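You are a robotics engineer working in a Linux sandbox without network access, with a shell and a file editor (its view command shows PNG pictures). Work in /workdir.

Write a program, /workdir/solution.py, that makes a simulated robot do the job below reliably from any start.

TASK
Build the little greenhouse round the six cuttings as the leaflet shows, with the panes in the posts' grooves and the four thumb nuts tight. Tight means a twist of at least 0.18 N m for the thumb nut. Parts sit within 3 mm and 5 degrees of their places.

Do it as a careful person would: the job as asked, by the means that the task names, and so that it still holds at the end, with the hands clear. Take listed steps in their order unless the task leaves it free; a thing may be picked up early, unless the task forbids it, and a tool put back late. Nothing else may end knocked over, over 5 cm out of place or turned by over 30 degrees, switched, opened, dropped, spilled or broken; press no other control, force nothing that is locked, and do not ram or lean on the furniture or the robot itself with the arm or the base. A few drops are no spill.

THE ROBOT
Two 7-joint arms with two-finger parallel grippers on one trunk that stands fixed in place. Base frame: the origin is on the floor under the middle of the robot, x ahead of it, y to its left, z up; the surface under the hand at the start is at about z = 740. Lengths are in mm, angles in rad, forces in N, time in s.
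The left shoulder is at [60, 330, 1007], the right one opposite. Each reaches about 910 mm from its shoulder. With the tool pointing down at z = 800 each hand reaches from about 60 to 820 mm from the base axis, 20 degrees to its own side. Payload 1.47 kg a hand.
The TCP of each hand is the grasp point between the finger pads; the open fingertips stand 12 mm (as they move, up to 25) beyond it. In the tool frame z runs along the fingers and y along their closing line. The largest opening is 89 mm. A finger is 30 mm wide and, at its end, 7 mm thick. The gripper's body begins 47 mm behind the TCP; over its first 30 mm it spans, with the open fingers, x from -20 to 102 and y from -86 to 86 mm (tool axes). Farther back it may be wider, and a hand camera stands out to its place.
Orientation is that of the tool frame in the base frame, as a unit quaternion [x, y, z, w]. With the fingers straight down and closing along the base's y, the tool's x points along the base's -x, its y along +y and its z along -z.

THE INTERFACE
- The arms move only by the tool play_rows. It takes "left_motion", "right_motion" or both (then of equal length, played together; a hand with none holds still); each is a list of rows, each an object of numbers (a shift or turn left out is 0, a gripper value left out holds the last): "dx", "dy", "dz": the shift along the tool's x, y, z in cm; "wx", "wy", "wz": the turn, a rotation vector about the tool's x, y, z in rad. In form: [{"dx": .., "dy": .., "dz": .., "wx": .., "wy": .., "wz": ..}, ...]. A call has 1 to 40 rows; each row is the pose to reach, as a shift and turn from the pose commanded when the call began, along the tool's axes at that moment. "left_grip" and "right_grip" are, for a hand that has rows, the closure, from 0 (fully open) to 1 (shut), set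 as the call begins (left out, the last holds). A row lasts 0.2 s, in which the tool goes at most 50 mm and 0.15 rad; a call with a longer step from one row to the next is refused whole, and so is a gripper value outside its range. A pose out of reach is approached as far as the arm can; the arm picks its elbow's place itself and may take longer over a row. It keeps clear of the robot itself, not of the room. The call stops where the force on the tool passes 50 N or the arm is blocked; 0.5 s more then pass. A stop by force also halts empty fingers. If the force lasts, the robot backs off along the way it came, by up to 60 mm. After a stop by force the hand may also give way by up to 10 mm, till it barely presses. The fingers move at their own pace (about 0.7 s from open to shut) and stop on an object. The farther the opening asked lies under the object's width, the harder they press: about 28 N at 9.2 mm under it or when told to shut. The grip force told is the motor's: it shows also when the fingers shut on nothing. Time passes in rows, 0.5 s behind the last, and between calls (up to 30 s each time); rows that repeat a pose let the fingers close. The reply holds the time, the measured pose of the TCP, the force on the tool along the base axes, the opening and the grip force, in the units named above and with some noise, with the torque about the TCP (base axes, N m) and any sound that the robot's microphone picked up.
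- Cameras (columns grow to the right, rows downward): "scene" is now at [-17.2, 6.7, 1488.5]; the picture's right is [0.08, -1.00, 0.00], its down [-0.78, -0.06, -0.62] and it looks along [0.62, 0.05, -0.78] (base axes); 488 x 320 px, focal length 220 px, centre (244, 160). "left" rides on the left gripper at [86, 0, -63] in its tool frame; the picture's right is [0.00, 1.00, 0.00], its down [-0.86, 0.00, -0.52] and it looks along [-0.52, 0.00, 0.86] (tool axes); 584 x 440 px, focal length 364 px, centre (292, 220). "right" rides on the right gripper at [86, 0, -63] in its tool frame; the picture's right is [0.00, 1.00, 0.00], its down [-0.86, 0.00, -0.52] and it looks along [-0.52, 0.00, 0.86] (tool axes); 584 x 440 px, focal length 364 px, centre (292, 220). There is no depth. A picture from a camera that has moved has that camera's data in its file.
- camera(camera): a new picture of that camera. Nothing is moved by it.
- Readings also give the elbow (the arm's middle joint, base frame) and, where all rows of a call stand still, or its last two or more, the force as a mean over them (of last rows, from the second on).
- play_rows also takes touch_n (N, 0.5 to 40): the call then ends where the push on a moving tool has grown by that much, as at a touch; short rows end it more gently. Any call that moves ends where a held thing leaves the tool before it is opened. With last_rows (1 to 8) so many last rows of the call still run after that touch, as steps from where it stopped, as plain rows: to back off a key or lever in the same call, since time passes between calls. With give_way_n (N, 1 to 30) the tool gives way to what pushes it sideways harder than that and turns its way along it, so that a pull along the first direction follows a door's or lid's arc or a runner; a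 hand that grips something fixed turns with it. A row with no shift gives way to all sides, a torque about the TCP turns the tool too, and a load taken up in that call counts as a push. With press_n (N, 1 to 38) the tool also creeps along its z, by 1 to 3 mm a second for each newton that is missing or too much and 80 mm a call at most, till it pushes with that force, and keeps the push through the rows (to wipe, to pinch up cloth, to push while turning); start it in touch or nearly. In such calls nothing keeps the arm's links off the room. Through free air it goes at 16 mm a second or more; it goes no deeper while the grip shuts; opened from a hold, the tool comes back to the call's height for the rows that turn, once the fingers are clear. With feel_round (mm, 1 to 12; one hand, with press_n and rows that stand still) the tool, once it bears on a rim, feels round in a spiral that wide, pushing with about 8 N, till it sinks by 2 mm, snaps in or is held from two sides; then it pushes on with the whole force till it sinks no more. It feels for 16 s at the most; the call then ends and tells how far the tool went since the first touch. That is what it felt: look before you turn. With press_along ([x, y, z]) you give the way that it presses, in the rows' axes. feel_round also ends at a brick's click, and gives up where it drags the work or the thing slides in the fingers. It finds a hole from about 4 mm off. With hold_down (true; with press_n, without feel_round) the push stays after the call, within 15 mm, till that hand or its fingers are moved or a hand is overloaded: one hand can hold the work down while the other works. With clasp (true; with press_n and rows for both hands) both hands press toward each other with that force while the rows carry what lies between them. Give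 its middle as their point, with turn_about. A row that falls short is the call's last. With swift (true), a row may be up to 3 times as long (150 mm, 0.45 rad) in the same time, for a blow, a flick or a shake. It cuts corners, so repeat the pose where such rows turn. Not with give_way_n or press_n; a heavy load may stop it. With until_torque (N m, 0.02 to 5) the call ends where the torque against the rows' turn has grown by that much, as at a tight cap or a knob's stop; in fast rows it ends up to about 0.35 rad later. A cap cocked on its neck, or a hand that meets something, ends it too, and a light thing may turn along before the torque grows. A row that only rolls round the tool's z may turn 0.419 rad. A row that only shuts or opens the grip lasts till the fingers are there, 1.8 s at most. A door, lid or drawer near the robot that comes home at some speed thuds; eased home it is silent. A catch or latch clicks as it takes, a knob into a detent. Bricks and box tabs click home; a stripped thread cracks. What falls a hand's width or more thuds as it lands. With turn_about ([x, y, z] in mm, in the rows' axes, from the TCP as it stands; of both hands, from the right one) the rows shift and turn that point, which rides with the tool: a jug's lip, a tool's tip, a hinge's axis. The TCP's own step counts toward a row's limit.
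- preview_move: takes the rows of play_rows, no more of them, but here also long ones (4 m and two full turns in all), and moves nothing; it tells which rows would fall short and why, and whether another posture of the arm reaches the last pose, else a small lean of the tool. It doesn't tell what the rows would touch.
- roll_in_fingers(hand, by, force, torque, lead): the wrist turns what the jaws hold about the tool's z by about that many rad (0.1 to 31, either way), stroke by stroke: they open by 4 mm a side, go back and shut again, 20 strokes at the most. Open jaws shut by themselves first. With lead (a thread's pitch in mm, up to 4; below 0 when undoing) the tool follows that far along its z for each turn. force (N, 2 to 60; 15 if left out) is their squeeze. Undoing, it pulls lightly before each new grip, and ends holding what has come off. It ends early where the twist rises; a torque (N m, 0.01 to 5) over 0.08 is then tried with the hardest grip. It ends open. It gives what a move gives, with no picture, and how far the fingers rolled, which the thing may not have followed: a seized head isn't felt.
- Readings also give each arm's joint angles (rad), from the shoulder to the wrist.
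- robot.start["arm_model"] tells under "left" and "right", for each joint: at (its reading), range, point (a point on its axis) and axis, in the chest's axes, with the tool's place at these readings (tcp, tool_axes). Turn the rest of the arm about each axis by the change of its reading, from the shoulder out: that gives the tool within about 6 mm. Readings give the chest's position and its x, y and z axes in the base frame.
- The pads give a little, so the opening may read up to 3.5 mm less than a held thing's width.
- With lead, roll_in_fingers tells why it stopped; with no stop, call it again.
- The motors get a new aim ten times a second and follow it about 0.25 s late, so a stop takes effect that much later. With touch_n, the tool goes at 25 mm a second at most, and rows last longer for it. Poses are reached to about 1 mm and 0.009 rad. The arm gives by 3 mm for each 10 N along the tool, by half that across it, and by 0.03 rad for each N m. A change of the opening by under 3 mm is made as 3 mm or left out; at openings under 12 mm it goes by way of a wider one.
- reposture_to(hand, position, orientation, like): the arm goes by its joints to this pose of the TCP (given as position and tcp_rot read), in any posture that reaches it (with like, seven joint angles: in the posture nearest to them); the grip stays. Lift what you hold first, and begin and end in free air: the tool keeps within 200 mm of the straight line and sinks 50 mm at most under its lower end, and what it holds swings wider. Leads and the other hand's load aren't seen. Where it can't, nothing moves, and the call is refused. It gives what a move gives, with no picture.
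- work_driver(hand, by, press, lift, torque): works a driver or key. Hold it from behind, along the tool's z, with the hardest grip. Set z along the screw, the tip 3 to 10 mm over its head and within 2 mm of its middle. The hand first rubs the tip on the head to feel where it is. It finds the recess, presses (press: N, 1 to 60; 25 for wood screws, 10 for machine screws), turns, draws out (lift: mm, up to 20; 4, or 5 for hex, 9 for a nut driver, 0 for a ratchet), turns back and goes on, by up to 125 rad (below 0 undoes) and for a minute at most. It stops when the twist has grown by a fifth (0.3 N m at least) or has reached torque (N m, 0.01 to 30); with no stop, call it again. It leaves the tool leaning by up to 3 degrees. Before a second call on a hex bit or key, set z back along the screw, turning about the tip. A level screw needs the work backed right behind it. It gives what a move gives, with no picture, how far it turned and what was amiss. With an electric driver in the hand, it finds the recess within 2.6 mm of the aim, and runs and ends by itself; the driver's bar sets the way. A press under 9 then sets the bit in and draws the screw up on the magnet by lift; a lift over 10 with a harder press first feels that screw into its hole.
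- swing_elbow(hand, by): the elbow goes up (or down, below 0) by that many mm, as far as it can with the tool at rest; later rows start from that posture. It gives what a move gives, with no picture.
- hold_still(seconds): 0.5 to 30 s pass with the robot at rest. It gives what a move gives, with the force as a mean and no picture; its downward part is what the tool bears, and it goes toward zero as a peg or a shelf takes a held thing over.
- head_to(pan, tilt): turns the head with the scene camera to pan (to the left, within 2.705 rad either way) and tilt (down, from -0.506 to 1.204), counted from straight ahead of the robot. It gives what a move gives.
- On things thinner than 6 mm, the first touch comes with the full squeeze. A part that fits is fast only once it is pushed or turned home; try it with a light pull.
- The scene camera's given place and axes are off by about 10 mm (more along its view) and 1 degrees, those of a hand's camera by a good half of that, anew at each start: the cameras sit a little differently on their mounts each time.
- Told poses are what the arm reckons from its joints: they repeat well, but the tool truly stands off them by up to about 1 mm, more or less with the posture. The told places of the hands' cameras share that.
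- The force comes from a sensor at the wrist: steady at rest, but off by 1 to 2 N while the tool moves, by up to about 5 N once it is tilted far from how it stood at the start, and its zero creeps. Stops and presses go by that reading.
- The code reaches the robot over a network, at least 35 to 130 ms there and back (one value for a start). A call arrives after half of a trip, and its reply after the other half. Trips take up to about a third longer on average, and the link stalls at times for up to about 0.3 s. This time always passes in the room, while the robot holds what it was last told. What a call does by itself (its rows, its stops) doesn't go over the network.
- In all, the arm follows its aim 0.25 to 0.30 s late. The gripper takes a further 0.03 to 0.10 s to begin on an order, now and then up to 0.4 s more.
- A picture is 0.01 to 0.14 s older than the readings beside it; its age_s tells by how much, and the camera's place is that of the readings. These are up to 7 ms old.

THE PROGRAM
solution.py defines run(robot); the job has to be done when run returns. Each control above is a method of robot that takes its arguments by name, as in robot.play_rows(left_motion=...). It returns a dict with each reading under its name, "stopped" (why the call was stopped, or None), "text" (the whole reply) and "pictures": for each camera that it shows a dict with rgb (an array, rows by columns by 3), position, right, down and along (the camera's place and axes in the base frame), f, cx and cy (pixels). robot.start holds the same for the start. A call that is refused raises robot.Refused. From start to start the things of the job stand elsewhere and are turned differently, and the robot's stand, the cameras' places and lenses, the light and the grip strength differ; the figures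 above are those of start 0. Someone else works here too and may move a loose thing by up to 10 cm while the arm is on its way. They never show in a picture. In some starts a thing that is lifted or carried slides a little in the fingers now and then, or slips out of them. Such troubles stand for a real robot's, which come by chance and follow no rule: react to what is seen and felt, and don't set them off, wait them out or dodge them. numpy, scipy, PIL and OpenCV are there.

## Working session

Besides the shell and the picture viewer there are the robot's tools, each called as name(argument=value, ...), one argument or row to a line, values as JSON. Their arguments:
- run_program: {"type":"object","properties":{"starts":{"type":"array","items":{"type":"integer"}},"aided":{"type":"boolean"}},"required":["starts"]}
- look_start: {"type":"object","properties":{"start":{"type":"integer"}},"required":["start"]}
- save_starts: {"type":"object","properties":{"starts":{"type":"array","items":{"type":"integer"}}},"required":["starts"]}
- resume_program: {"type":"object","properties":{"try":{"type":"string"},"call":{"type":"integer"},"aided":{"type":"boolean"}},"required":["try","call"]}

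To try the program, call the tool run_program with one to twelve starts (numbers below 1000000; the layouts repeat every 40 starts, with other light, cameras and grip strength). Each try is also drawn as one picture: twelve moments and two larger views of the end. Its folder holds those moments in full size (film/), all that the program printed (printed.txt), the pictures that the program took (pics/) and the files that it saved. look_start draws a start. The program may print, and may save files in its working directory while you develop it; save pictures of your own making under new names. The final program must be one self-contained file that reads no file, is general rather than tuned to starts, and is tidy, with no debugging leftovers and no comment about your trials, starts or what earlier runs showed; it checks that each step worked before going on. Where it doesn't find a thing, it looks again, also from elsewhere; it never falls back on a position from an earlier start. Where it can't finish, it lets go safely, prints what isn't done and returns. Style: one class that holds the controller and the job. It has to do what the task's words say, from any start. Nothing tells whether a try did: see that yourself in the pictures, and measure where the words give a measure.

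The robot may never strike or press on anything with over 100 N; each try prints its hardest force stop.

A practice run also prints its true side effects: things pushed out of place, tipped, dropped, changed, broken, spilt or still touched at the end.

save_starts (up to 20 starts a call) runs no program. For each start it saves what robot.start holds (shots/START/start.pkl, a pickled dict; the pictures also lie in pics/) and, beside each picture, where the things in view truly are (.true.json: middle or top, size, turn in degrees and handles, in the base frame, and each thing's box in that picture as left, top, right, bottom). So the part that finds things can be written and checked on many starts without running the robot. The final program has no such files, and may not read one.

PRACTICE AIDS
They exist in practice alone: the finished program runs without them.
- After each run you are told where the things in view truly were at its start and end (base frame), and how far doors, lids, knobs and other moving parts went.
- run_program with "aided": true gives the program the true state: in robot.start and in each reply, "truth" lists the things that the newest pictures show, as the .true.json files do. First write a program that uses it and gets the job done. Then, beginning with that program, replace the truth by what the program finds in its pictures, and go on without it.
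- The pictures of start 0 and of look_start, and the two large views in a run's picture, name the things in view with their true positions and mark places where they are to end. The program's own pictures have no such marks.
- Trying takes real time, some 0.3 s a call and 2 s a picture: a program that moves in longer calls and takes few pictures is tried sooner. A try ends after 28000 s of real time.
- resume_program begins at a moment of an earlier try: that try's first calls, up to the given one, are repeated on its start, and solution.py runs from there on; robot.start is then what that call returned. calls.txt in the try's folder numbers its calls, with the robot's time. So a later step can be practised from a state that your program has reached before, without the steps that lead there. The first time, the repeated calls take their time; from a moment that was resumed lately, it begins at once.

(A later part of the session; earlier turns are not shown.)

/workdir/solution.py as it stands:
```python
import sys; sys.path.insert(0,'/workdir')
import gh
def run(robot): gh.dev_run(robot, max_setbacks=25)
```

```bash
cd /workdir; ls; wc -l src/*.py; cat build.sh mk.sh; grep -n "def " src/e_job.py | cut -c1-140
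```

```text
__pycache__
build.sh
col.py
devlib.py
diag.py
e1.py
ed.py
exp.py
final.py
gh.py
lay.py
m.py
m1.py
m2.py
m3.py
m4.py
meas.py
mk.sh
mont.py
off.py
p1.py
p2.py
p3.py
p4.py
p5.py
p6.py
pics
runs
shots
sim.py
sim_a.txt
sim_b.txt
sims.sh
solution.py
src
start0
stress.py
summ.py
t.py
t1.py
t10.py
t11.py
t12.py
t13.py
t14.py
t15.py
t16.py
t17.py
t18.py
t2.py
t20.py
t21.py
t22.py
t23.py
t24.py
t3.py
t4.py
t5.py
t6.py
t7.py
t8.py
t9.py
v
x.pkl
z.py
   252 src/a_geo.py
   338 src/b_parts.py
   492 src/c_sight.py
  1218 src/e_job.py
   182 src/z_dev.py
  2482 total
#!/bin/bash
cd /workdir; cat src/[a-z]_*.py > gh.py
cat src/[a-y]_*.py | grep -v '#D$' > final.py
#!/bin/bash
# mk.sh "args to dev_run"
cd /workdir; ./build.sh
cat > solution.py <<EOF2
import sys; sys.path.insert(0,'/workdir')
import gh
def run(robot): gh.dev_run(robot, $1)
EOF2
8:def new_part(sort, pose, seat=None):
12:def over_board(things):
16:def astray(base, goal):
22:def swept(sort, T, way):
27:def lies_flat(part):
31:def board_goal(pose, cost):
38:    def __init__(self, robot):
56:    def tcp(self, hand):
61:    def roll(self, hand):
64:    def winding(self, hand):
68:    def pose(self, part):
71:    def loose(self, sort):
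74:    def free_seats(self, sort):
77:    def solids(self, *but, opaque=False):
83:    def obstacles(self, *but, squeeze=0.0):
87:    def blockers(self, *but):
91:    def body(self, hand):
100:    def call(self, control, **arguments):
110:    def play(self, hand, poses, start=None, opening=None, **options):
130:    def shift(self, hand, way, stride=20.0, start=None, **options):
136:    def nudge(self, hand, now, goal, point, stride=10.0, **options):
141:        def pose(share, way):
148:    def set_fingers(self, hand, opening):
152:    def harm(self, hand, poses, things):
163:    def low_ways(self, hand, start, goal, things, tight):
168:        def snags(poses):
189:    def route(self, hand, start, goal):
195:        def tight(poses):
200:        def passable(poses):
204:        def ways():
226:    def travel(self, hand, goal, opening=None):
233:    def headroom(self, hand):
241:    def go(self, hand, goal, opening=None):
261:    def rest(self, *hands):
274:    def snap(self, hand):
282:    def viewpoint(self, hand, point, distance, turn, slant):
294:    def look(self, hand, point, distance, turns=(0,), slant=0.0):
307:    def look_down(self, hand, part):
310:    def look_round(self, point, distance):
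318:    def spot(self):
325:    def sight_base(self, views, near):
331:    def calibrate(self, hand):
349:    def scan(self, hand, distance, spots):
353:    def survey(self):
369:    def missing(self, sort):
372:    def add(self, sort, T):
381:    def alike(self, sort):
388:    def find(self, sorts, views, low, high, floors=(0,)):
408:    def study(self, sort, place):
420:    def find_missing(self, views=()):
432:    def find_lost(self):
445:    def find_at_seats(self, sort, views, place):
456:    def measure_part(self, part, views, enough=0.22):
474:    def measure_grip(self, hand, view, slack=None):
481:    def measure_pane(self, hand, near):
502:    def base_edges(self):
507:    def shows_base(self, views, hand, near=None):
516:    def measure_base(self, views, hand):
520:    def in_view(self, hand, views):
525:    def measure_seat(self, hand, goal, views):
550:    def opening_for(self, part, way):
554:    def room_to_take(self, hand, part, way, others):
564:    def room_to_put(self, hand, way, goal, things):
577:    def plan(self, part, goals, limit, squeeze=0.0, pose=None, but=()):
604:    def mishaps(self, hand, poses):
612:    def effort(self, hand, poses):
615:    def seat_goals(self, sort, seats):
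619:    def holder_goals(self, pane, but=()):
623:    def parking_goals(self, part, hand=None, but=()):
657:    def rod_of(self, nut):
662:    def next_move(self, parts, seats, but=()):
680:    def take(self, hand, part, way):
716:    def let_go(self, hand):
723:    def back_off(self, hand):
726:    def height(self, hand, goal):
730:    def line_up(self, hand, view, goal, height):
741:    def park(self, hand, goal):
764:    def set_aside(self, hand):
775:    def enter(self, hand, goal):
786:    def feel_in(self, hand, goal):
804:    def press(self, hand, goal, radius=0, rock=0):
813:    def look_from(self, hand, poses, count=9, opening=None):
823:    def aim(self, hand, goal, views, probe):
835:    def insert(self, hand, goal):
847:    def insert_pane(self, hand, goal, views):
866:    def settle(self, hand, goal):
886:    def tighten(self, hand, goal):
903:    def confirm(self, hand, part, seat):
922:    def carry_out(self, move):
943:    def nuts_in(self, room):
946:    def make_room(self, room):
954:    def make_way(self, parts, seats):
966:    def way_to_brink(self, part, give):
977:        def clear(T, way):
997:    def way_over_holders(self, part):
1005:    def press_for(self, part, way):
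1020:    def drag(self, part):
1051:    def empty_hands(self):
1060:    def check_base(self):
1069:    def work_off(self, pending, act):
1091:    def move_one(self, *choices):
1102:    def working_place(self):
1111:    def pinch_for(self, goal, grips):
1122:    def near_base(self, sort, margin):
1126:    def clear_way(self):
1131:    def slide_base(self, goal, grips, ease=0):
1153:    def bring_near(self):
1160:    def install(self, *sorts):
1162:        def act():
1176:    def finish(self):
1188:    def give_up(self, trouble):
1199:    def lay_down(self):
1206:    def stages(self):
1210:def run(robot):
```

```bash
cd /workdir; sed -n 1,560p src/e_job.py
```

```text
# ---------------------------------------------------------------- the controller and the job

class Setback(Exception):
    """A step didn't work out."""


def new_part(sort, pose, seat=None):
    return SimpleNamespace(kind=sort, pose=pose, seat=seat, lost=False, parked=0, in_hand=None, width=None)


def over_board(things):
    return things[things[:, 0, 2] + extents(things)[:, 2] > BOARD_Z + 2]


def astray(base, goal):
    """How far the base's rods are from where they would be at the goal."""
    rods = [(x, y, 0) for x, y in CORNERS]
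    return norm((carry(base, rods) - carry(goal, rods))[:, :2], axis=1).max()


def swept(sort, T, way):
    """The room that a part takes up while it is shifted that way."""
    return moved([at(*shift) @ T for shift in np.linspace((0, 0, 0), way, 2 + int(norm(way) / 8))], sort.solid)


def lies_flat(part):
    return part.kind in PANES and abs(part.pose[2, 1]) > 0.7


def board_goal(pose, cost):
    return SimpleNamespace(pose=pose, seat=None, above=LIFT, cost=cost)


class Greenhouse:
    """Moves the arms, keeps track of the parts and builds the greenhouse."""

    def __init__(self, robot):
        self.robot = robot
        self.now = robot.start
        self.mount = {hand: at() for hand in SIDES}
        self.balance = {hand: 1.0 for hand in SIDES}
        self.opening = {hand: OPEN for hand in SIDES}
        self.held = {hand: None for hand in SIDES}
        self.base = self.base_home = self.board = None
        self.keep_free = solid()
        self.parts = []
        self.holders = []
        self.failed = {hand: [] for hand in SIDES}
        self.upset = False
        self.fixtures = solid((250, 1200, -1500, 1500, 0, 955))
        self.random = np.random.default_rng(0)

    # ------------------------------------------------------------ where things are

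    def tcp(self, hand):
        T = at(*self.now[hand + '_position'])
        T[:3, :3] = Rotation.from_quat(self.now[hand + '_tcp_rot']).as_matrix()
        return T

    def roll(self, hand):
        return SIDES[hand] * np.degrees(self.now[hand + '_joint angles'][6])

    def winding(self, hand):
        """How far the upper arm has turned round itself; the farther, the sooner the shoulder meets its limit."""
        return abs(np.degrees(self.now[hand + '_joint angles'][2]))

    def pose(self, part):
        return part.pose if part.seat is None else self.base @ part.seat

    def loose(self, sort):
        return [part for part in self.parts if part.kind is sort and part.seat is None]

    def free_seats(self, sort):
        return [seat for seat in sort.seats if not any(part.seat is seat for part in self.parts)]

    def solids(self, *but, opaque=False):
        """The parts, apart from those named and those in a hand."""
        but += tuple(self.held.values())
        return joined(*[moved(self.pose(part), part.kind.solid) for part in self.parts
                        if not any(part is other for other in but) and not (opaque and part.kind in PANES)])

    def obstacles(self, *but, squeeze=0.0):
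        base = solid() if self.base is None else moved(self.base, BASE.solid)
        return joined(self.fixtures, base, shrunk(self.solids(*but), squeeze))

    def blockers(self, *but):
        """What may hide a part from a camera."""
        return joined(moved(self.base, BASE.solid), self.solids(*but, opaque=True))

    def body(self, hand):
        """The gripper with what it holds, in the tool's frame."""
        part = self.held[hand]
        if part is None:
            return gripper(self.opening[hand])
        return joined(gripper(part.width), moved(part.in_hand, part.kind.solid))

    # ------------------------------------------------------------ moving

    def call(self, control, **arguments):
        """Uses one of the robot's controls and keeps its readings."""
        try:
            reply = getattr(self.robot, control)(**arguments)
        except self.robot.Refused as why:
            raise Setback(f'{control} was refused: {why}') from why
        if control != 'camera':
            self.now = reply
        return reply

    def play(self, hand, poses, start=None, opening=None, **options):
        """Takes the tool through the poses; returns why it was stopped, or None."""
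        if opening is not None:
            self.opening[hand] = opening
            options[hand + '_grip'] = float(np.clip(1 - opening / OPEN, 0, 1))
        poses, start, stopped = list(poses), self.tcp(hand) if start is None else start, None
        while poses and not stopped:
            back, rows = inv(start), []
            while poses and len(rows) < 40 and (not rows or norm(turn_of(back @ poses[0])) < 2.6):
                start = poses.pop(0)
                values = np.r_[carry(back, start[:3, 3]) / 10, turn_of(back @ start)]
                rows.append(dict(zip(('dx', 'dy', 'dz', 'wx', 'wy', 'wz'), values.tolist())))
            stopped = self.call('play_rows', **{hand + '_motion': rows}, **options)['stopped']
        part = self.held[hand]
        if part is not None and ('left the tool' in (stopped or '') or self.now[hand + '_grip_width'] < part.width - 8):
            self.held[hand], part.pose, part.lost = None, self.tcp(hand) @ part.in_hand, True
            log('SLIP', part.kind.name, part.pose[:3, 3], 'since', self.now['clock'] - DEV.t_shut, 'from', DEV.p_shut)  #D
            raise Setback(f'a {part.kind.name} slipped out')
        return stopped

    def shift(self, hand, way, stride=20.0, start=None, **options):
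        """Moves the tool in a straight line without turning it."""
        start = self.tcp(hand) if start is None else start
        count = int(np.ceil(norm(way) / stride))
        return self.play(hand, [at(*(np.multiply(way, k / count))) @ start for k in range(1, count + 1)], start, **options)

    def nudge(self, hand, now, goal, point, stride=10.0, **options):
        """Brings a point of the tool's frame nearest to its place at the goal, in the arm's own whole steps."""
        first, last = (Rotation.from_matrix(T[:3, :3]).as_euler('ZYX', degrees=True) for T in (now, goal))
        turns = np.round(2 * wrap(last - first)) / 2

        def pose(share, way):
            return step(now[:3, 3] + share * way, Rotation.from_euler('ZYX', first + share * turns, degrees=True).as_rotvec())

        way = np.round(carry(goal, point) - carry(pose(1, np.zeros(3)), point))
        count = int(np.ceil(max(norm(way) / stride, norm(turns) / 4)))
        return self.play(hand, [pose(min(1, (k + 1) / count), way) for k in range(count + 1)], now, **options) if count else None

    def set_fingers(self, hand, opening):
        self.play(hand, [self.tcp(hand)] * 2, opening=opening)
        return self.now[hand + '_grip_width']

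    def harm(self, hand, poses, things):
        """How much would come of it if the held part slipped out along these poses of the tool."""
        part = self.held[hand]
        poses = poses @ part.in_hand
        middles, lowest = poses[:, :2, 3] + part.kind.top / 2 * poses[:, :2, 2], bottoms(poses, part.kind.solid)
        reach, tops = extents(things)[:, :2] + 10, things[:, 0, 2] + extents(things)[:, 2]
        below = (abs(middles[:, None] - things[:, 0, :2]) < reach).all(2) & (tops < lowest[:, None] + 5)
        floors = np.where(below, tops, TABLE_Z).max(1)
        brink = np.exp(-np.maximum(middles[:, 0] - self.board[0][0], -40) / 50)
        return (0.3 + 3 * brink + (lowest - floors) / 40 * (1 + 8 * brink) + 2 * (floors > BOARD_Z + 1)).sum()

    def low_ways(self, hand, start, goal, things, tight):
        """Ways that keep the held part low, the most harmless first; it clears things even if it slides in the fingers."""
        part, body, direct = self.held[hand], self.body(hand), glide(hand, start, goal, 26, 6.5, self.roll(hand))
        ways = []

        def snags(poses):
            slid = moved(at(z=-SLIDE) @ poses @ part.in_hand, part.kind.solid)
            return gaps(slid, over_board(things), 5).reshape(len(poses), -1).min(1) < 3

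        low, high = np.sort([start[:2, 3], goal[:2, 3]], axis=0) + [(-60, -60), (150, 60)]
        for k in range(40):
            via = direct[self.random.integers(len(direct))].copy()
            via[:2, 3] = self.random.uniform(low, high) if k else via[:2, 3]
            line = np.concatenate([[start], glide(hand, start, via, 25, 6, self.roll(hand)), glide(hand, via, goal, 25, 6, None)])
            line[1:-1, 2, 3] += BOARD_Z + 16 - bottoms(line[1:-1], body)
            todo = np.arange(1, len(line) - 1)
            for _ in range(24):
                todo = todo[tight(line[todo]) | snags(line[todo])] if len(todo) else todo
                line[todo, 2, 3] += 10
            index = np.arange(len(line))
            line[:, 2, 3] = (line[:, 2, 3] - 50 * np.maximum(abs(index - index[:, None]) - 1, 0)).max(1)
            line = [start, *line, goal]
            rows = np.concatenate([np.linspace(A, B, 1 + int(apart(A, B) / 26), endpoint=False) for A, B in zip(line, line[1:])])
            ways.append((self.harm(hand, rows, things), line[1:-1]))
        return [way for _, way in sorted(ways, key=lambda way: way[0])]

    def route(self, hand, start, goal):
        """Poses that lead to the goal within reach and clear of everything, or None."""
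        body, things, empty = self.body(hand), self.obstacles(), self.held[hand] is None
        room = [gap(moved(T, body), things) for T in (start, goal)]
        spare_now, bend_now, _ = np.ravel(arm_state(hand, start))

        def tight(poses):
            need = np.minimum(*[min(0.6 * clear, clear - 1) + 0.15 * norm(poses[:, :2, 3] - T[:2, 3], axis=1)
                                for T, clear in zip((start, goal), room)])
            return gaps(moved(poses, body), things, 15).reshape(len(poses), -1).min(1) < np.minimum(need, 14)

        def passable(poses):
            spare, bend, _ = arm_state(hand, poses)
            return spare.min() >= min(1, spare_now - 1) and bend.min() >= min(15, bend_now - 3) and not tight(poses).any()

        def ways():
            if empty or apart(start, goal) < 130:
                yield []
            if not empty:
                yield from self.low_ways(hand, start, goal, things, tight)
            for height, lean in itertools.product([*range(820, 1000, 22), 1040, 1100], (False, True)):
                yield [raised(hand, T, height, lean) for T in (start, goal)]
            for lean in (False, True) * 60:
                height = self.random.uniform(850, 1130)
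                yield [raised(hand, T, height - self.random.uniform(0, 60), lean, *self.random.uniform((0, -80), (120, 80)))
                       for T in (start, goal)]

        for way in ways():
            stations = [start, *way, goal]
            legs = [(A, B, self.roll(hand) if i < 2 else None)
                    for i, (A, B) in enumerate(zip(stations, stations[1:])) if B is goal or not np.allclose(A, B)]
            if passable(np.concatenate([glide(hand, A, B, 8, 2.5, roll) for A, B, roll in legs])):
                legs = [glide(hand, A, B, *((45, 7.5) if empty else (26, 6.5)), roll) for A, B, roll in legs]
                empty or self.dev_route(hand, start, goal, way, np.concatenate(legs), things)  #D
                return [T for leg in legs for T in [*leg, *leg[-1:]][:None if len(leg) > 2 else -1]] + [goal]
        return None

    def travel(self, hand, goal, opening=None):
        """Takes the tool to the goal round whatever is in the way, with the other hand aside."""
        self.rest(*(other for other in SIDES if other != hand))
        if self.held[hand] is None and self.winding(hand) > 55 and apart(self.tcp(hand), goal) > 70:
            self.rest(hand)
        self.go(hand, goal, opening)

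    def headroom(self, hand):
        """How far the hand has to rise straight up for its part to be free of the board, rods, grooves and pockets."""
        part, things = self.held[hand], self.obstacles()
        if part is None:
            return 0
        body = moved(self.tcp(hand) @ part.in_hand, shrunk(part.kind.solid, 1.5))
        return next((z for z in range(0, 190, 3) if gap(moved([at(z=z - 12), at(z=z)], body), things) > 0), LIFT)

    def go(self, hand, goal, opening=None):
        if opening is not None and opening > self.opening[hand] and gap(moved(self.tcp(hand), gripper(opening)), self.obstacles()) < 2:
            self.go(hand, goal)
            return self.set_fingers(hand, opening)
        if opening is not None:
            self.opening[hand] = opening
        rise = self.headroom(hand)
        poses = self.route(hand, at(z=rise) @ self.tcp(hand), goal)
        if poses is None and self.tcp(hand)[2, 3] < 1000 and reaches(hand, goal):
            rise += 60
            poses = self.route(hand, at(z=rise) @ self.tcp(hand), goal)
        stopped = 'no clear way' if poses is None else self.shift(hand, rise * UP, 5) or self.play(hand, poses, opening=opening)
        if apart(self.tcp(hand), goal) > 10 or norm(turn_of(inv(goal) @ self.tcp(hand))) > 0.06:
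            self.failed[hand].append((goal, 8))
            log('  short', goal[:3, 3], goal[:3, 2], goal[:3, 0], np.ravel(arm_state(hand, goal)), (inv(goal) @ self.tcp(hand))[:3, 3], np.degrees(turn_of(inv(goal) @ self.tcp(hand))), np.degrees(self.now[hand + '_joint angles']), self.now['text'][:200].replace('\n', ' '))  #D
            if poses:
                passed = int(np.argmin([apart(T, self.tcp(hand)) for T in poses]))
                self.play(hand, glide(hand, self.tcp(hand), poses[max(0, passed - 2)], 20, 4, self.roll(hand)))
            raise Setback(f'the {hand} hand did not arrive ({stopped or "out of reach"})')

    def rest(self, *hands):
        """Puts hands aside, out of the other's way and of the scene camera's view, and unwinds their shoulders."""
        for hand in hands:
            home = at(330, 500 * SIDES[hand], 1080) @ DOWN
            if apart(self.tcp(hand), home) > 20:
                self.go(hand, home)
            if self.winding(hand) > 20:
                log('  unwind', hand, np.degrees(self.now[hand + '_joint angles']))  #D
                self.call('reposture_to', hand=hand, position=self.now[hand + '_position'],
                          orientation=self.now[hand + '_tcp_rot'], like=REST_POSTURE)

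    # ------------------------------------------------------------ looking

    def snap(self, hand):
        """A picture from the hand's camera; its tool is the most exact reading of the tool's pose."""
        view = make_view(self.call('camera', camera=hand)['pictures'][hand], self.mount[hand], self.balance[hand])
        view.tool = view.told @ inv(LENS)
        view.fingers = moved(view.tool, fingers(self.now[hand + '_grip_width']))
        self.dev_view(hand, view)  #D
        return view

    def viewpoint(self, hand, point, distance, turn, slant):
        """A pose of the tool from which its camera sees the point, leaning no more than it must; or None.

        With no slant the camera looks straight down; with the camera's own slant the fingers do.
< truncated lines 286-315 >
...        for turn in turns)))
        return self.look(hand, point, distance, turns, SLANT)

    def spot(self):
        """The base's rough place, from the scene camera."""
        self.rest(*SIDES)
        for pan, tilt in ((0, 0.85), (0.3, 0.8), (-0.3, 0.8), (0, 0.65), (0, 1.0)):
            self.call('head_to', pan=pan, tilt=tilt)
            yield from spot_base(make_view(self.call('camera', camera='scene')['pictures']['scene'], at()))

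    def sight_base(self, views, near):
        """The base's pose and its support, from anywhere round a rough place."""
        top = BASE.edges if self.free_seats(ROOF) else carried(ROOF.seats[0], ROOF.edges)
        T = top_guesses(views, top, near[:2, 3] - 230, near[:2, 3] + 230, range(-12, 13, 2), 2.0, 1)[0]
        return fit(views, top, T, (20, 20, 20, 3, 3, 3), solid())

    def calibrate(self, hand):
        """Finds how the hand's camera sits on its mount, and with that the base; returns the pictures."""
        for rough in self.spot() if self.base is None else [self.base] * 2:
            views = self.look(hand, carry(rough, BASE_TOP * UP), 400, (0, -100, -50, 50, 100))
            sightings = [(view, *self.sight_base([view], rough)) for view in views]
            sightings = [(view, T) for view, T, support in sightings if support > 0.3]
            if len(sightings) >= 3:
                mount, base, scatter = solve_mount(*zip(*sightings))
                log('calibrate', hand, len(sightings), scatter, base[:3, 3])  #D
                if scatter < 2.5:
                    self.mount[hand], self.base = mount, levelled(base, BOARD_Z)
                    for view in views:
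                        view.pose = view.told @ mount
                    self.balance[hand] = white_balance(views, self.base)
                    views[0].image *= self.balance[hand]
                    return views[:1]
        raise Setback('the base was not found')

    def scan(self, hand, distance, spots):
        return [view for x, y in spots
                for view in self.look(hand, carry(self.base_home, (x, y * SIDES[hand], BASE_TOP)), distance)]

    def survey(self):
        """Finds the base, the board, the leaflet and all the parts."""
        views = []
        for hand in SIDES:
            views += self.calibrate(hand)
            self.base_home = self.base
            views += self.scan(hand, 400, ((-110, 40), (-90, 230), (-90, 430), (110, 430), (110, 230)))
        low, high, leaflet = survey_board(views, self.base)
        self.board, self.fixtures = (low, high), joined(leaflet, furniture(low, high))
        log('board', low - self.base[:2, 3], high - self.base[:2, 3], carry(inv(self.base), leaflet[0, 0] - leaflet[0, 1] * 74 - leaflet[0, 3] * 107.5), leaflet[0, 4, 1])  #D
        self.find_missing(views)
        for pane in self.loose(SHORT_PANE) + self.loose(LONG_PANE):
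            holders = [block(8, 10, 0, HOLDER_TOP + 3, side * pane.kind.solid[0, 4, 0] * 2 / 3) for side in (1, -1)]
            self.fixtures = joined(self.fixtures, moved(pane.pose, solid(*holders)))
            self.holders.append(levelled(pane.pose, BOARD_Z))

    def missing(self, sort):
        return len(sort.seats) - sum(part.kind is sort for part in self.parts)

    def add(self, sort, T):
        """Takes a sighting for a missing part if nothing else is known to be there."""
        middle = moved(T, solid(block(1, 1, sort.top / 2, sort.top / 2)))
        twins = [moved(self.pose(part), part.kind.solid[:2]) for part in self.parts if part.kind.colour == sort.colour]
        clear = gap(middle, joined(*twins)) > 3 and gap(middle, self.obstacles()) > -4
        self.missing(sort) and log('  add', sort.name, clear, T[:3, 3] - self.base[:3, 3], tilt_of(T), self.dev_error(sort, T))  #D
        if self.missing(sort) and clear:
            self.parts.append(new_part(sort, T))

    def alike(self, sort):
        """The known things that could be taken for that sort: those of its colour, or else all with straight edges."""
        if sort.colour:
            return joined(*[moved(self.pose(part), sort.solid) for part in self.parts if part.kind is sort])
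        bodies = [moved(self.pose(part), part.kind.solid[:2]) for part in self.parts]
        return joined(self.fixtures[:1], moved(self.base, BASE.solid[:1]), *bodies)

    def find(self, sorts, views, low, high, floors=(0,)):
        """Adds the missing parts that the views show between low and high; looks closer at tumbled ones."""
        for sort in [sort for sort in sorts if self.missing(sort) and not (sort in PANES and self.holders)]:
            for T, support in standing(views, sort, low, high, self.alike(sort), self.blockers(), len(floors) > 1):
                on_board = (T[:2, 3] > self.board[0] + 3).all() and (T[:2, 3] < self.board[1] - 3).all()
                support > 0.25 and self.missing(sort) and log('  standing', sort.name, support, on_board)  #D
                if support > sort.enough and (on_board or sort not in (POT, NUT)):
                    self.add(sort, T)
        for sort in sorts:
            seen = []
            while self.missing(sort) and len(seen) < (6 if sort.colour else 3):
                places = (colour_guesses(views, sort, low, high, self.alike(sort), floors) if sort.colour else
                          [middle_of(sort, T) for _, T in fallen_guesses(views, sort, low, high, self.alike(sort))])
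                places = [place for place in places if all(norm(place - other) > 25 for other in seen)
                          and gap(moved(at(*place), solid(block(1, 1, 0, 1))), self.fixtures) > -4]
                if not places:
                    break
                seen.append(places[0])
                self.study(sort, places[0])

    def study(self, sort, place):
        """Looks closely for a missing part near the place that may lie any way."""
        views = self.look_round(place, 300 if sort in (*PANES, ROOF) else 230)
        self.dev_study(sort, place, views)  #D
        if len(views) >= 2:
            known, blockers = self.alike(sort), self.blockers()
            T, support, like = (fit_tumbled(views, sort, place, known, blockers, self.random) if sort.colour else
                                fit_fallen(views, sort, place, known, blockers))
            log('  study', sort.name, len(views), place - self.base[:3, 3], support, like)  #D
            if support > 0.3 and like > 0.2:
                self.add(sort, levelled(T, BOARD_Z) if tilt_of(T) < 4 and abs(T[2, 3] - BOARD_Z) < 3 else T)

    def find_missing(self, views=()):
        """Searches the whole board for missing parts, from nearer if these views don't show them."""
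        order = (ROOF, POST, LONG_PANE, SHORT_PANE, POT, NUT)
        low, high = self.board[0] - 45, self.board[1] + 95
        low[1] -= 50
        if views:
            self.find(order, views, low, high)
        if any(map(self.missing, order)):
            spots = [(x, y) for x in (-150, -10) for y in (70, 240, 410)] + [(150, 410), (150, 260)]
            spots = spots + self.random.uniform(-30, 30, 2)
            self.find(order, self.scan('left', 320, spots) + self.scan('right', 320, spots), low, high, FLOORS)

    def find_lost(self):
        """Looks for each part that was not where it was thought to be, first round about that place."""
        self.dev_refind()  #D
        for part in [part for part in self.parts if part.lost]:
            self.parts = [other for other in self.parts if other is not part]
            place = np.r_[part.pose[:2, 3], BOARD_Z + 20]
            views = self.look_round(place, 340)
            self.dev_study(part.kind, place, views)  #D
            self.find_at_seats(part.kind, views, place)
            self.find([part.kind], views, place[:2] - 170, place[:2] + 170, FLOORS)
            if self.missing(part.kind):
                self.find_missing()

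    def find_at_seats(self, sort, views, place):
        """Adds a missing part that has come to rest in or just over a seat near the place."""
        for seat in self.free_seats(sort):
            goal = self.base @ seat
            near = seeing(views, carry(goal, sort.top * UP))
            if near and norm(goal[:2, 3] - place[:2]) < 40 and self.missing(sort):
                T, support = fit_seated(near, sort, goal, self.solids(opaque=True))
                log('  at seat', sort.name, support, (inv(goal) @ T)[:3, 3], np.degrees(turn_of(inv(goal) @ T)))  #D
                if support > sort.enough:
                    self.parts.append(new_part(sort, T, seat if sort is not NUT and sits(inv(goal) @ T) else None))

    def measure_part(self, part, views, enough=0.22):
        """Refines the pose of a loose part that should be in view.

        The last view has to show it too, unless that sees it edge on or through a pane, which may glare.
        """
        upright = tilt_of(part.pose) < 3
        slack = (4, 4, 0.5, 0.5, 0.2, 5) if upright else (3, 3, 3, 4, 4, 4)
        edges = part.kind.edges if upright else part.kind.fallen
        T, support = fit(views, edges, part.pose, slack, self.blockers(part), (12, 8, 5, 3, 2))
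        last = fit(views[-1:], edges, T, slack, self.blockers(part), (3,))[1]
        veiled = hidden(views[-1].pose[:3, 3], carry(T, edges[:, :3]), self.solids(part), 0).mean() > 0.4
        log('  measure', part.kind.name, support, last, veiled, (T - part.pose)[:3, 3], self.dev_error(part.kind, T))  #D
        self.dev_draw('measure', views[-1], [(edges, T)])  #D
        if support < enough or apart(T, part.pose) > 8 or last < enough and not (veiled or lies_flat(part)):
            part.lost = True
            raise Setback(f'a {part.kind.name} is not where it was')
        part.pose = T

    def measure_grip(self, hand, view, slack=None):
        """Refines where the held part sits in the fingers."""
        part = self.held[hand]
        T, support = fit_held(view, part.kind, part.in_hand, slack or part.kind.play)
        log('  grip', part.kind.name, support, (T @ inv(part.in_hand))[:3, 3], np.degrees(turn_of(T @ inv(part.in_hand))))  #D
        part.in_hand = T

    def measure_pane(self, hand, near):
        """Holds the pane over bare board on its way to that pose of the tool, and refines where it sits in the fingers."""
        part, things, here = self.held[hand], self.obstacles(), (self.tcp(hand) - near)[:3, 3]
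        moves = np.array([*itertools.product(*[range(-300, 301, 20)] * 2, (0, -50, -100), (0, 30, -30, 60, -60))])
        detours = norm(moves[:, :3] - here, axis=1) + 1.3 * norm(moves[:, :3], axis=1) + 2 * abs(moves[:, 3])
        for x, y, z, turn in moves[np.argsort(detours)[:6000]]:
            T = at(x, y, z) @ about(near[:3, 3], rot('z', turn)) @ near
            eye, (corners, out) = (T @ LENS)[:3, 3], pane_end(T, part.kind, part.in_hand)
            rays = np.vstack([corners + way * out for way in np.arange(-8, 15, 4)]) - eye
            spots = eye + rays * (BOARD_Z + 1 - eye[2]) / rays[:, 2:]
            if ((spots[:, :2] > self.board[0] + 10).all() and (spots[:, :2] < self.board[1] - 10).all()
                    and not hidden(eye, spots + 10 * UP, things, 9).any()
                    and reaches(hand, T) and gap(moved(T, self.body(hand)), things) > 8):
                self.travel(hand, T)
                view = self.snap(hand)
                self.measure_grip(hand, view)
                T, support = fit_pane_end(view, part.kind, part.in_hand)
                log('  end', x, y, z, turn, support, (T @ inv(part.in_hand))[:3, 3], np.degrees(turn_of(T @ inv(part.in_hand)))[1])  #D
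                part.in_hand = T if support > 0.5 else part.in_hand
                return

    def base_edges(self):
        """The edges of the base and of the parts on it; once the nuts are on, they tell more than the roof, which has play."""
        parts = [part for part in self.parts if part.seat is not None and (part.kind is not ROOF or self.free_seats(NUT))]
        return np.vstack([BASE.edges] + [carried(part.seat, part.kind.edges)[::3] for part in parts])

    def shows_base(self, views, hand, near=None):
        """Refines the base's pose if the views show it."""
        blockers = joined(shrunk(self.solids(opaque=True), 2.5), self.in_view(hand, views))
        T, support = fit(views, self.base_edges(), self.base if near is None else near, (4, 4, 1, 0.1, 0.1, 1.5), blockers)
        log('  base', support, (T - self.base)[:3, 3], T[:3, 3], swing_twist(T)[1])  #D
        if support > 0.2:
            self.base = T
        return support > 0.2

    def measure_base(self, views, hand):
        if not self.shows_base(views, hand):
            raise Setback('the base is not where it was')

    def in_view(self, hand, views):
        """The held part as it stands in the last view."""
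        part = self.held[hand]
        return solid() if part is None or part.kind in PANES else moved(views[-1].tool @ part.in_hand, part.kind.solid)

    def measure_seat(self, hand, goal, views):
        """The held part's place, as exactly as the views show the rod or the grooves that it has to meet."""
        sort, before = self.held[hand].kind, self.base
        if sort is ROOF:
            return goal
        self.measure_base(views, hand)
        goal = levelled(self.base @ inv(before) @ goal, goal[2, 3])
        if sort is NUT:
            tip = at(*goal[:2, 3], self.base[2, 3] + ROD_TIP)
            T, support = fit(views, ROD_EDGES, tip, (1, 1, 0.3, 0.1, 0.1, 0.1), self.in_view(hand, views), (4, 3, 2))
            log('  rod', support, (T - tip)[:3, 3])  #D
            return at(*(T - tip)[:2, 3]) @ goal
        if sort in PANES:
            ends = []
            for side in (1, -1):
                end = carry(goal, (side * (sort.solid[0, 4, 0] + 1), 0, sort.top))
                post = min((self.base @ seat for seat in POST.seats), key=lambda T: norm(T[:3, 3] - end))
                T, support = fit(views, POST.edges, post, (0.7, 0.7, 0.3, 0.2, 0.2, 2), solid(), (3, 2))
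                ends.append(min(carry(T, GROOVES), key=lambda groove: norm(groove - end)))
                log('  groove', support, ends[-1] - end)  #D
            return at(*np.mean(ends, 0)[:2], goal[2, 3]) @ rot('z', bearing(ends[0] - ends[1]))
        return goal

    # ------------------------------------------------------------ choosing grips

    def opening_for(self, part, way):
        spare = 22 if tilt_of(part.pose) > 3 else 24 if part.kind in PANES else 13
        return min(OPEN, way.span + spare)

    def room_to_take(self, hand, part, way, others):
        """The least clearance while the hand comes at the part, shuts and lifts it."""
        T, wide = part.pose @ way.tool, gripper(self.opening_for(part, way))
        things = joined(others, moved(part.pose, part.kind.solid))
        room = gap(moved(T, wide), things, 8)
        if room < 0 or not reaches(hand, [T @ at(z=-BACK_OFF), at(z=LIFT) @ T]):
            return -np.inf
```

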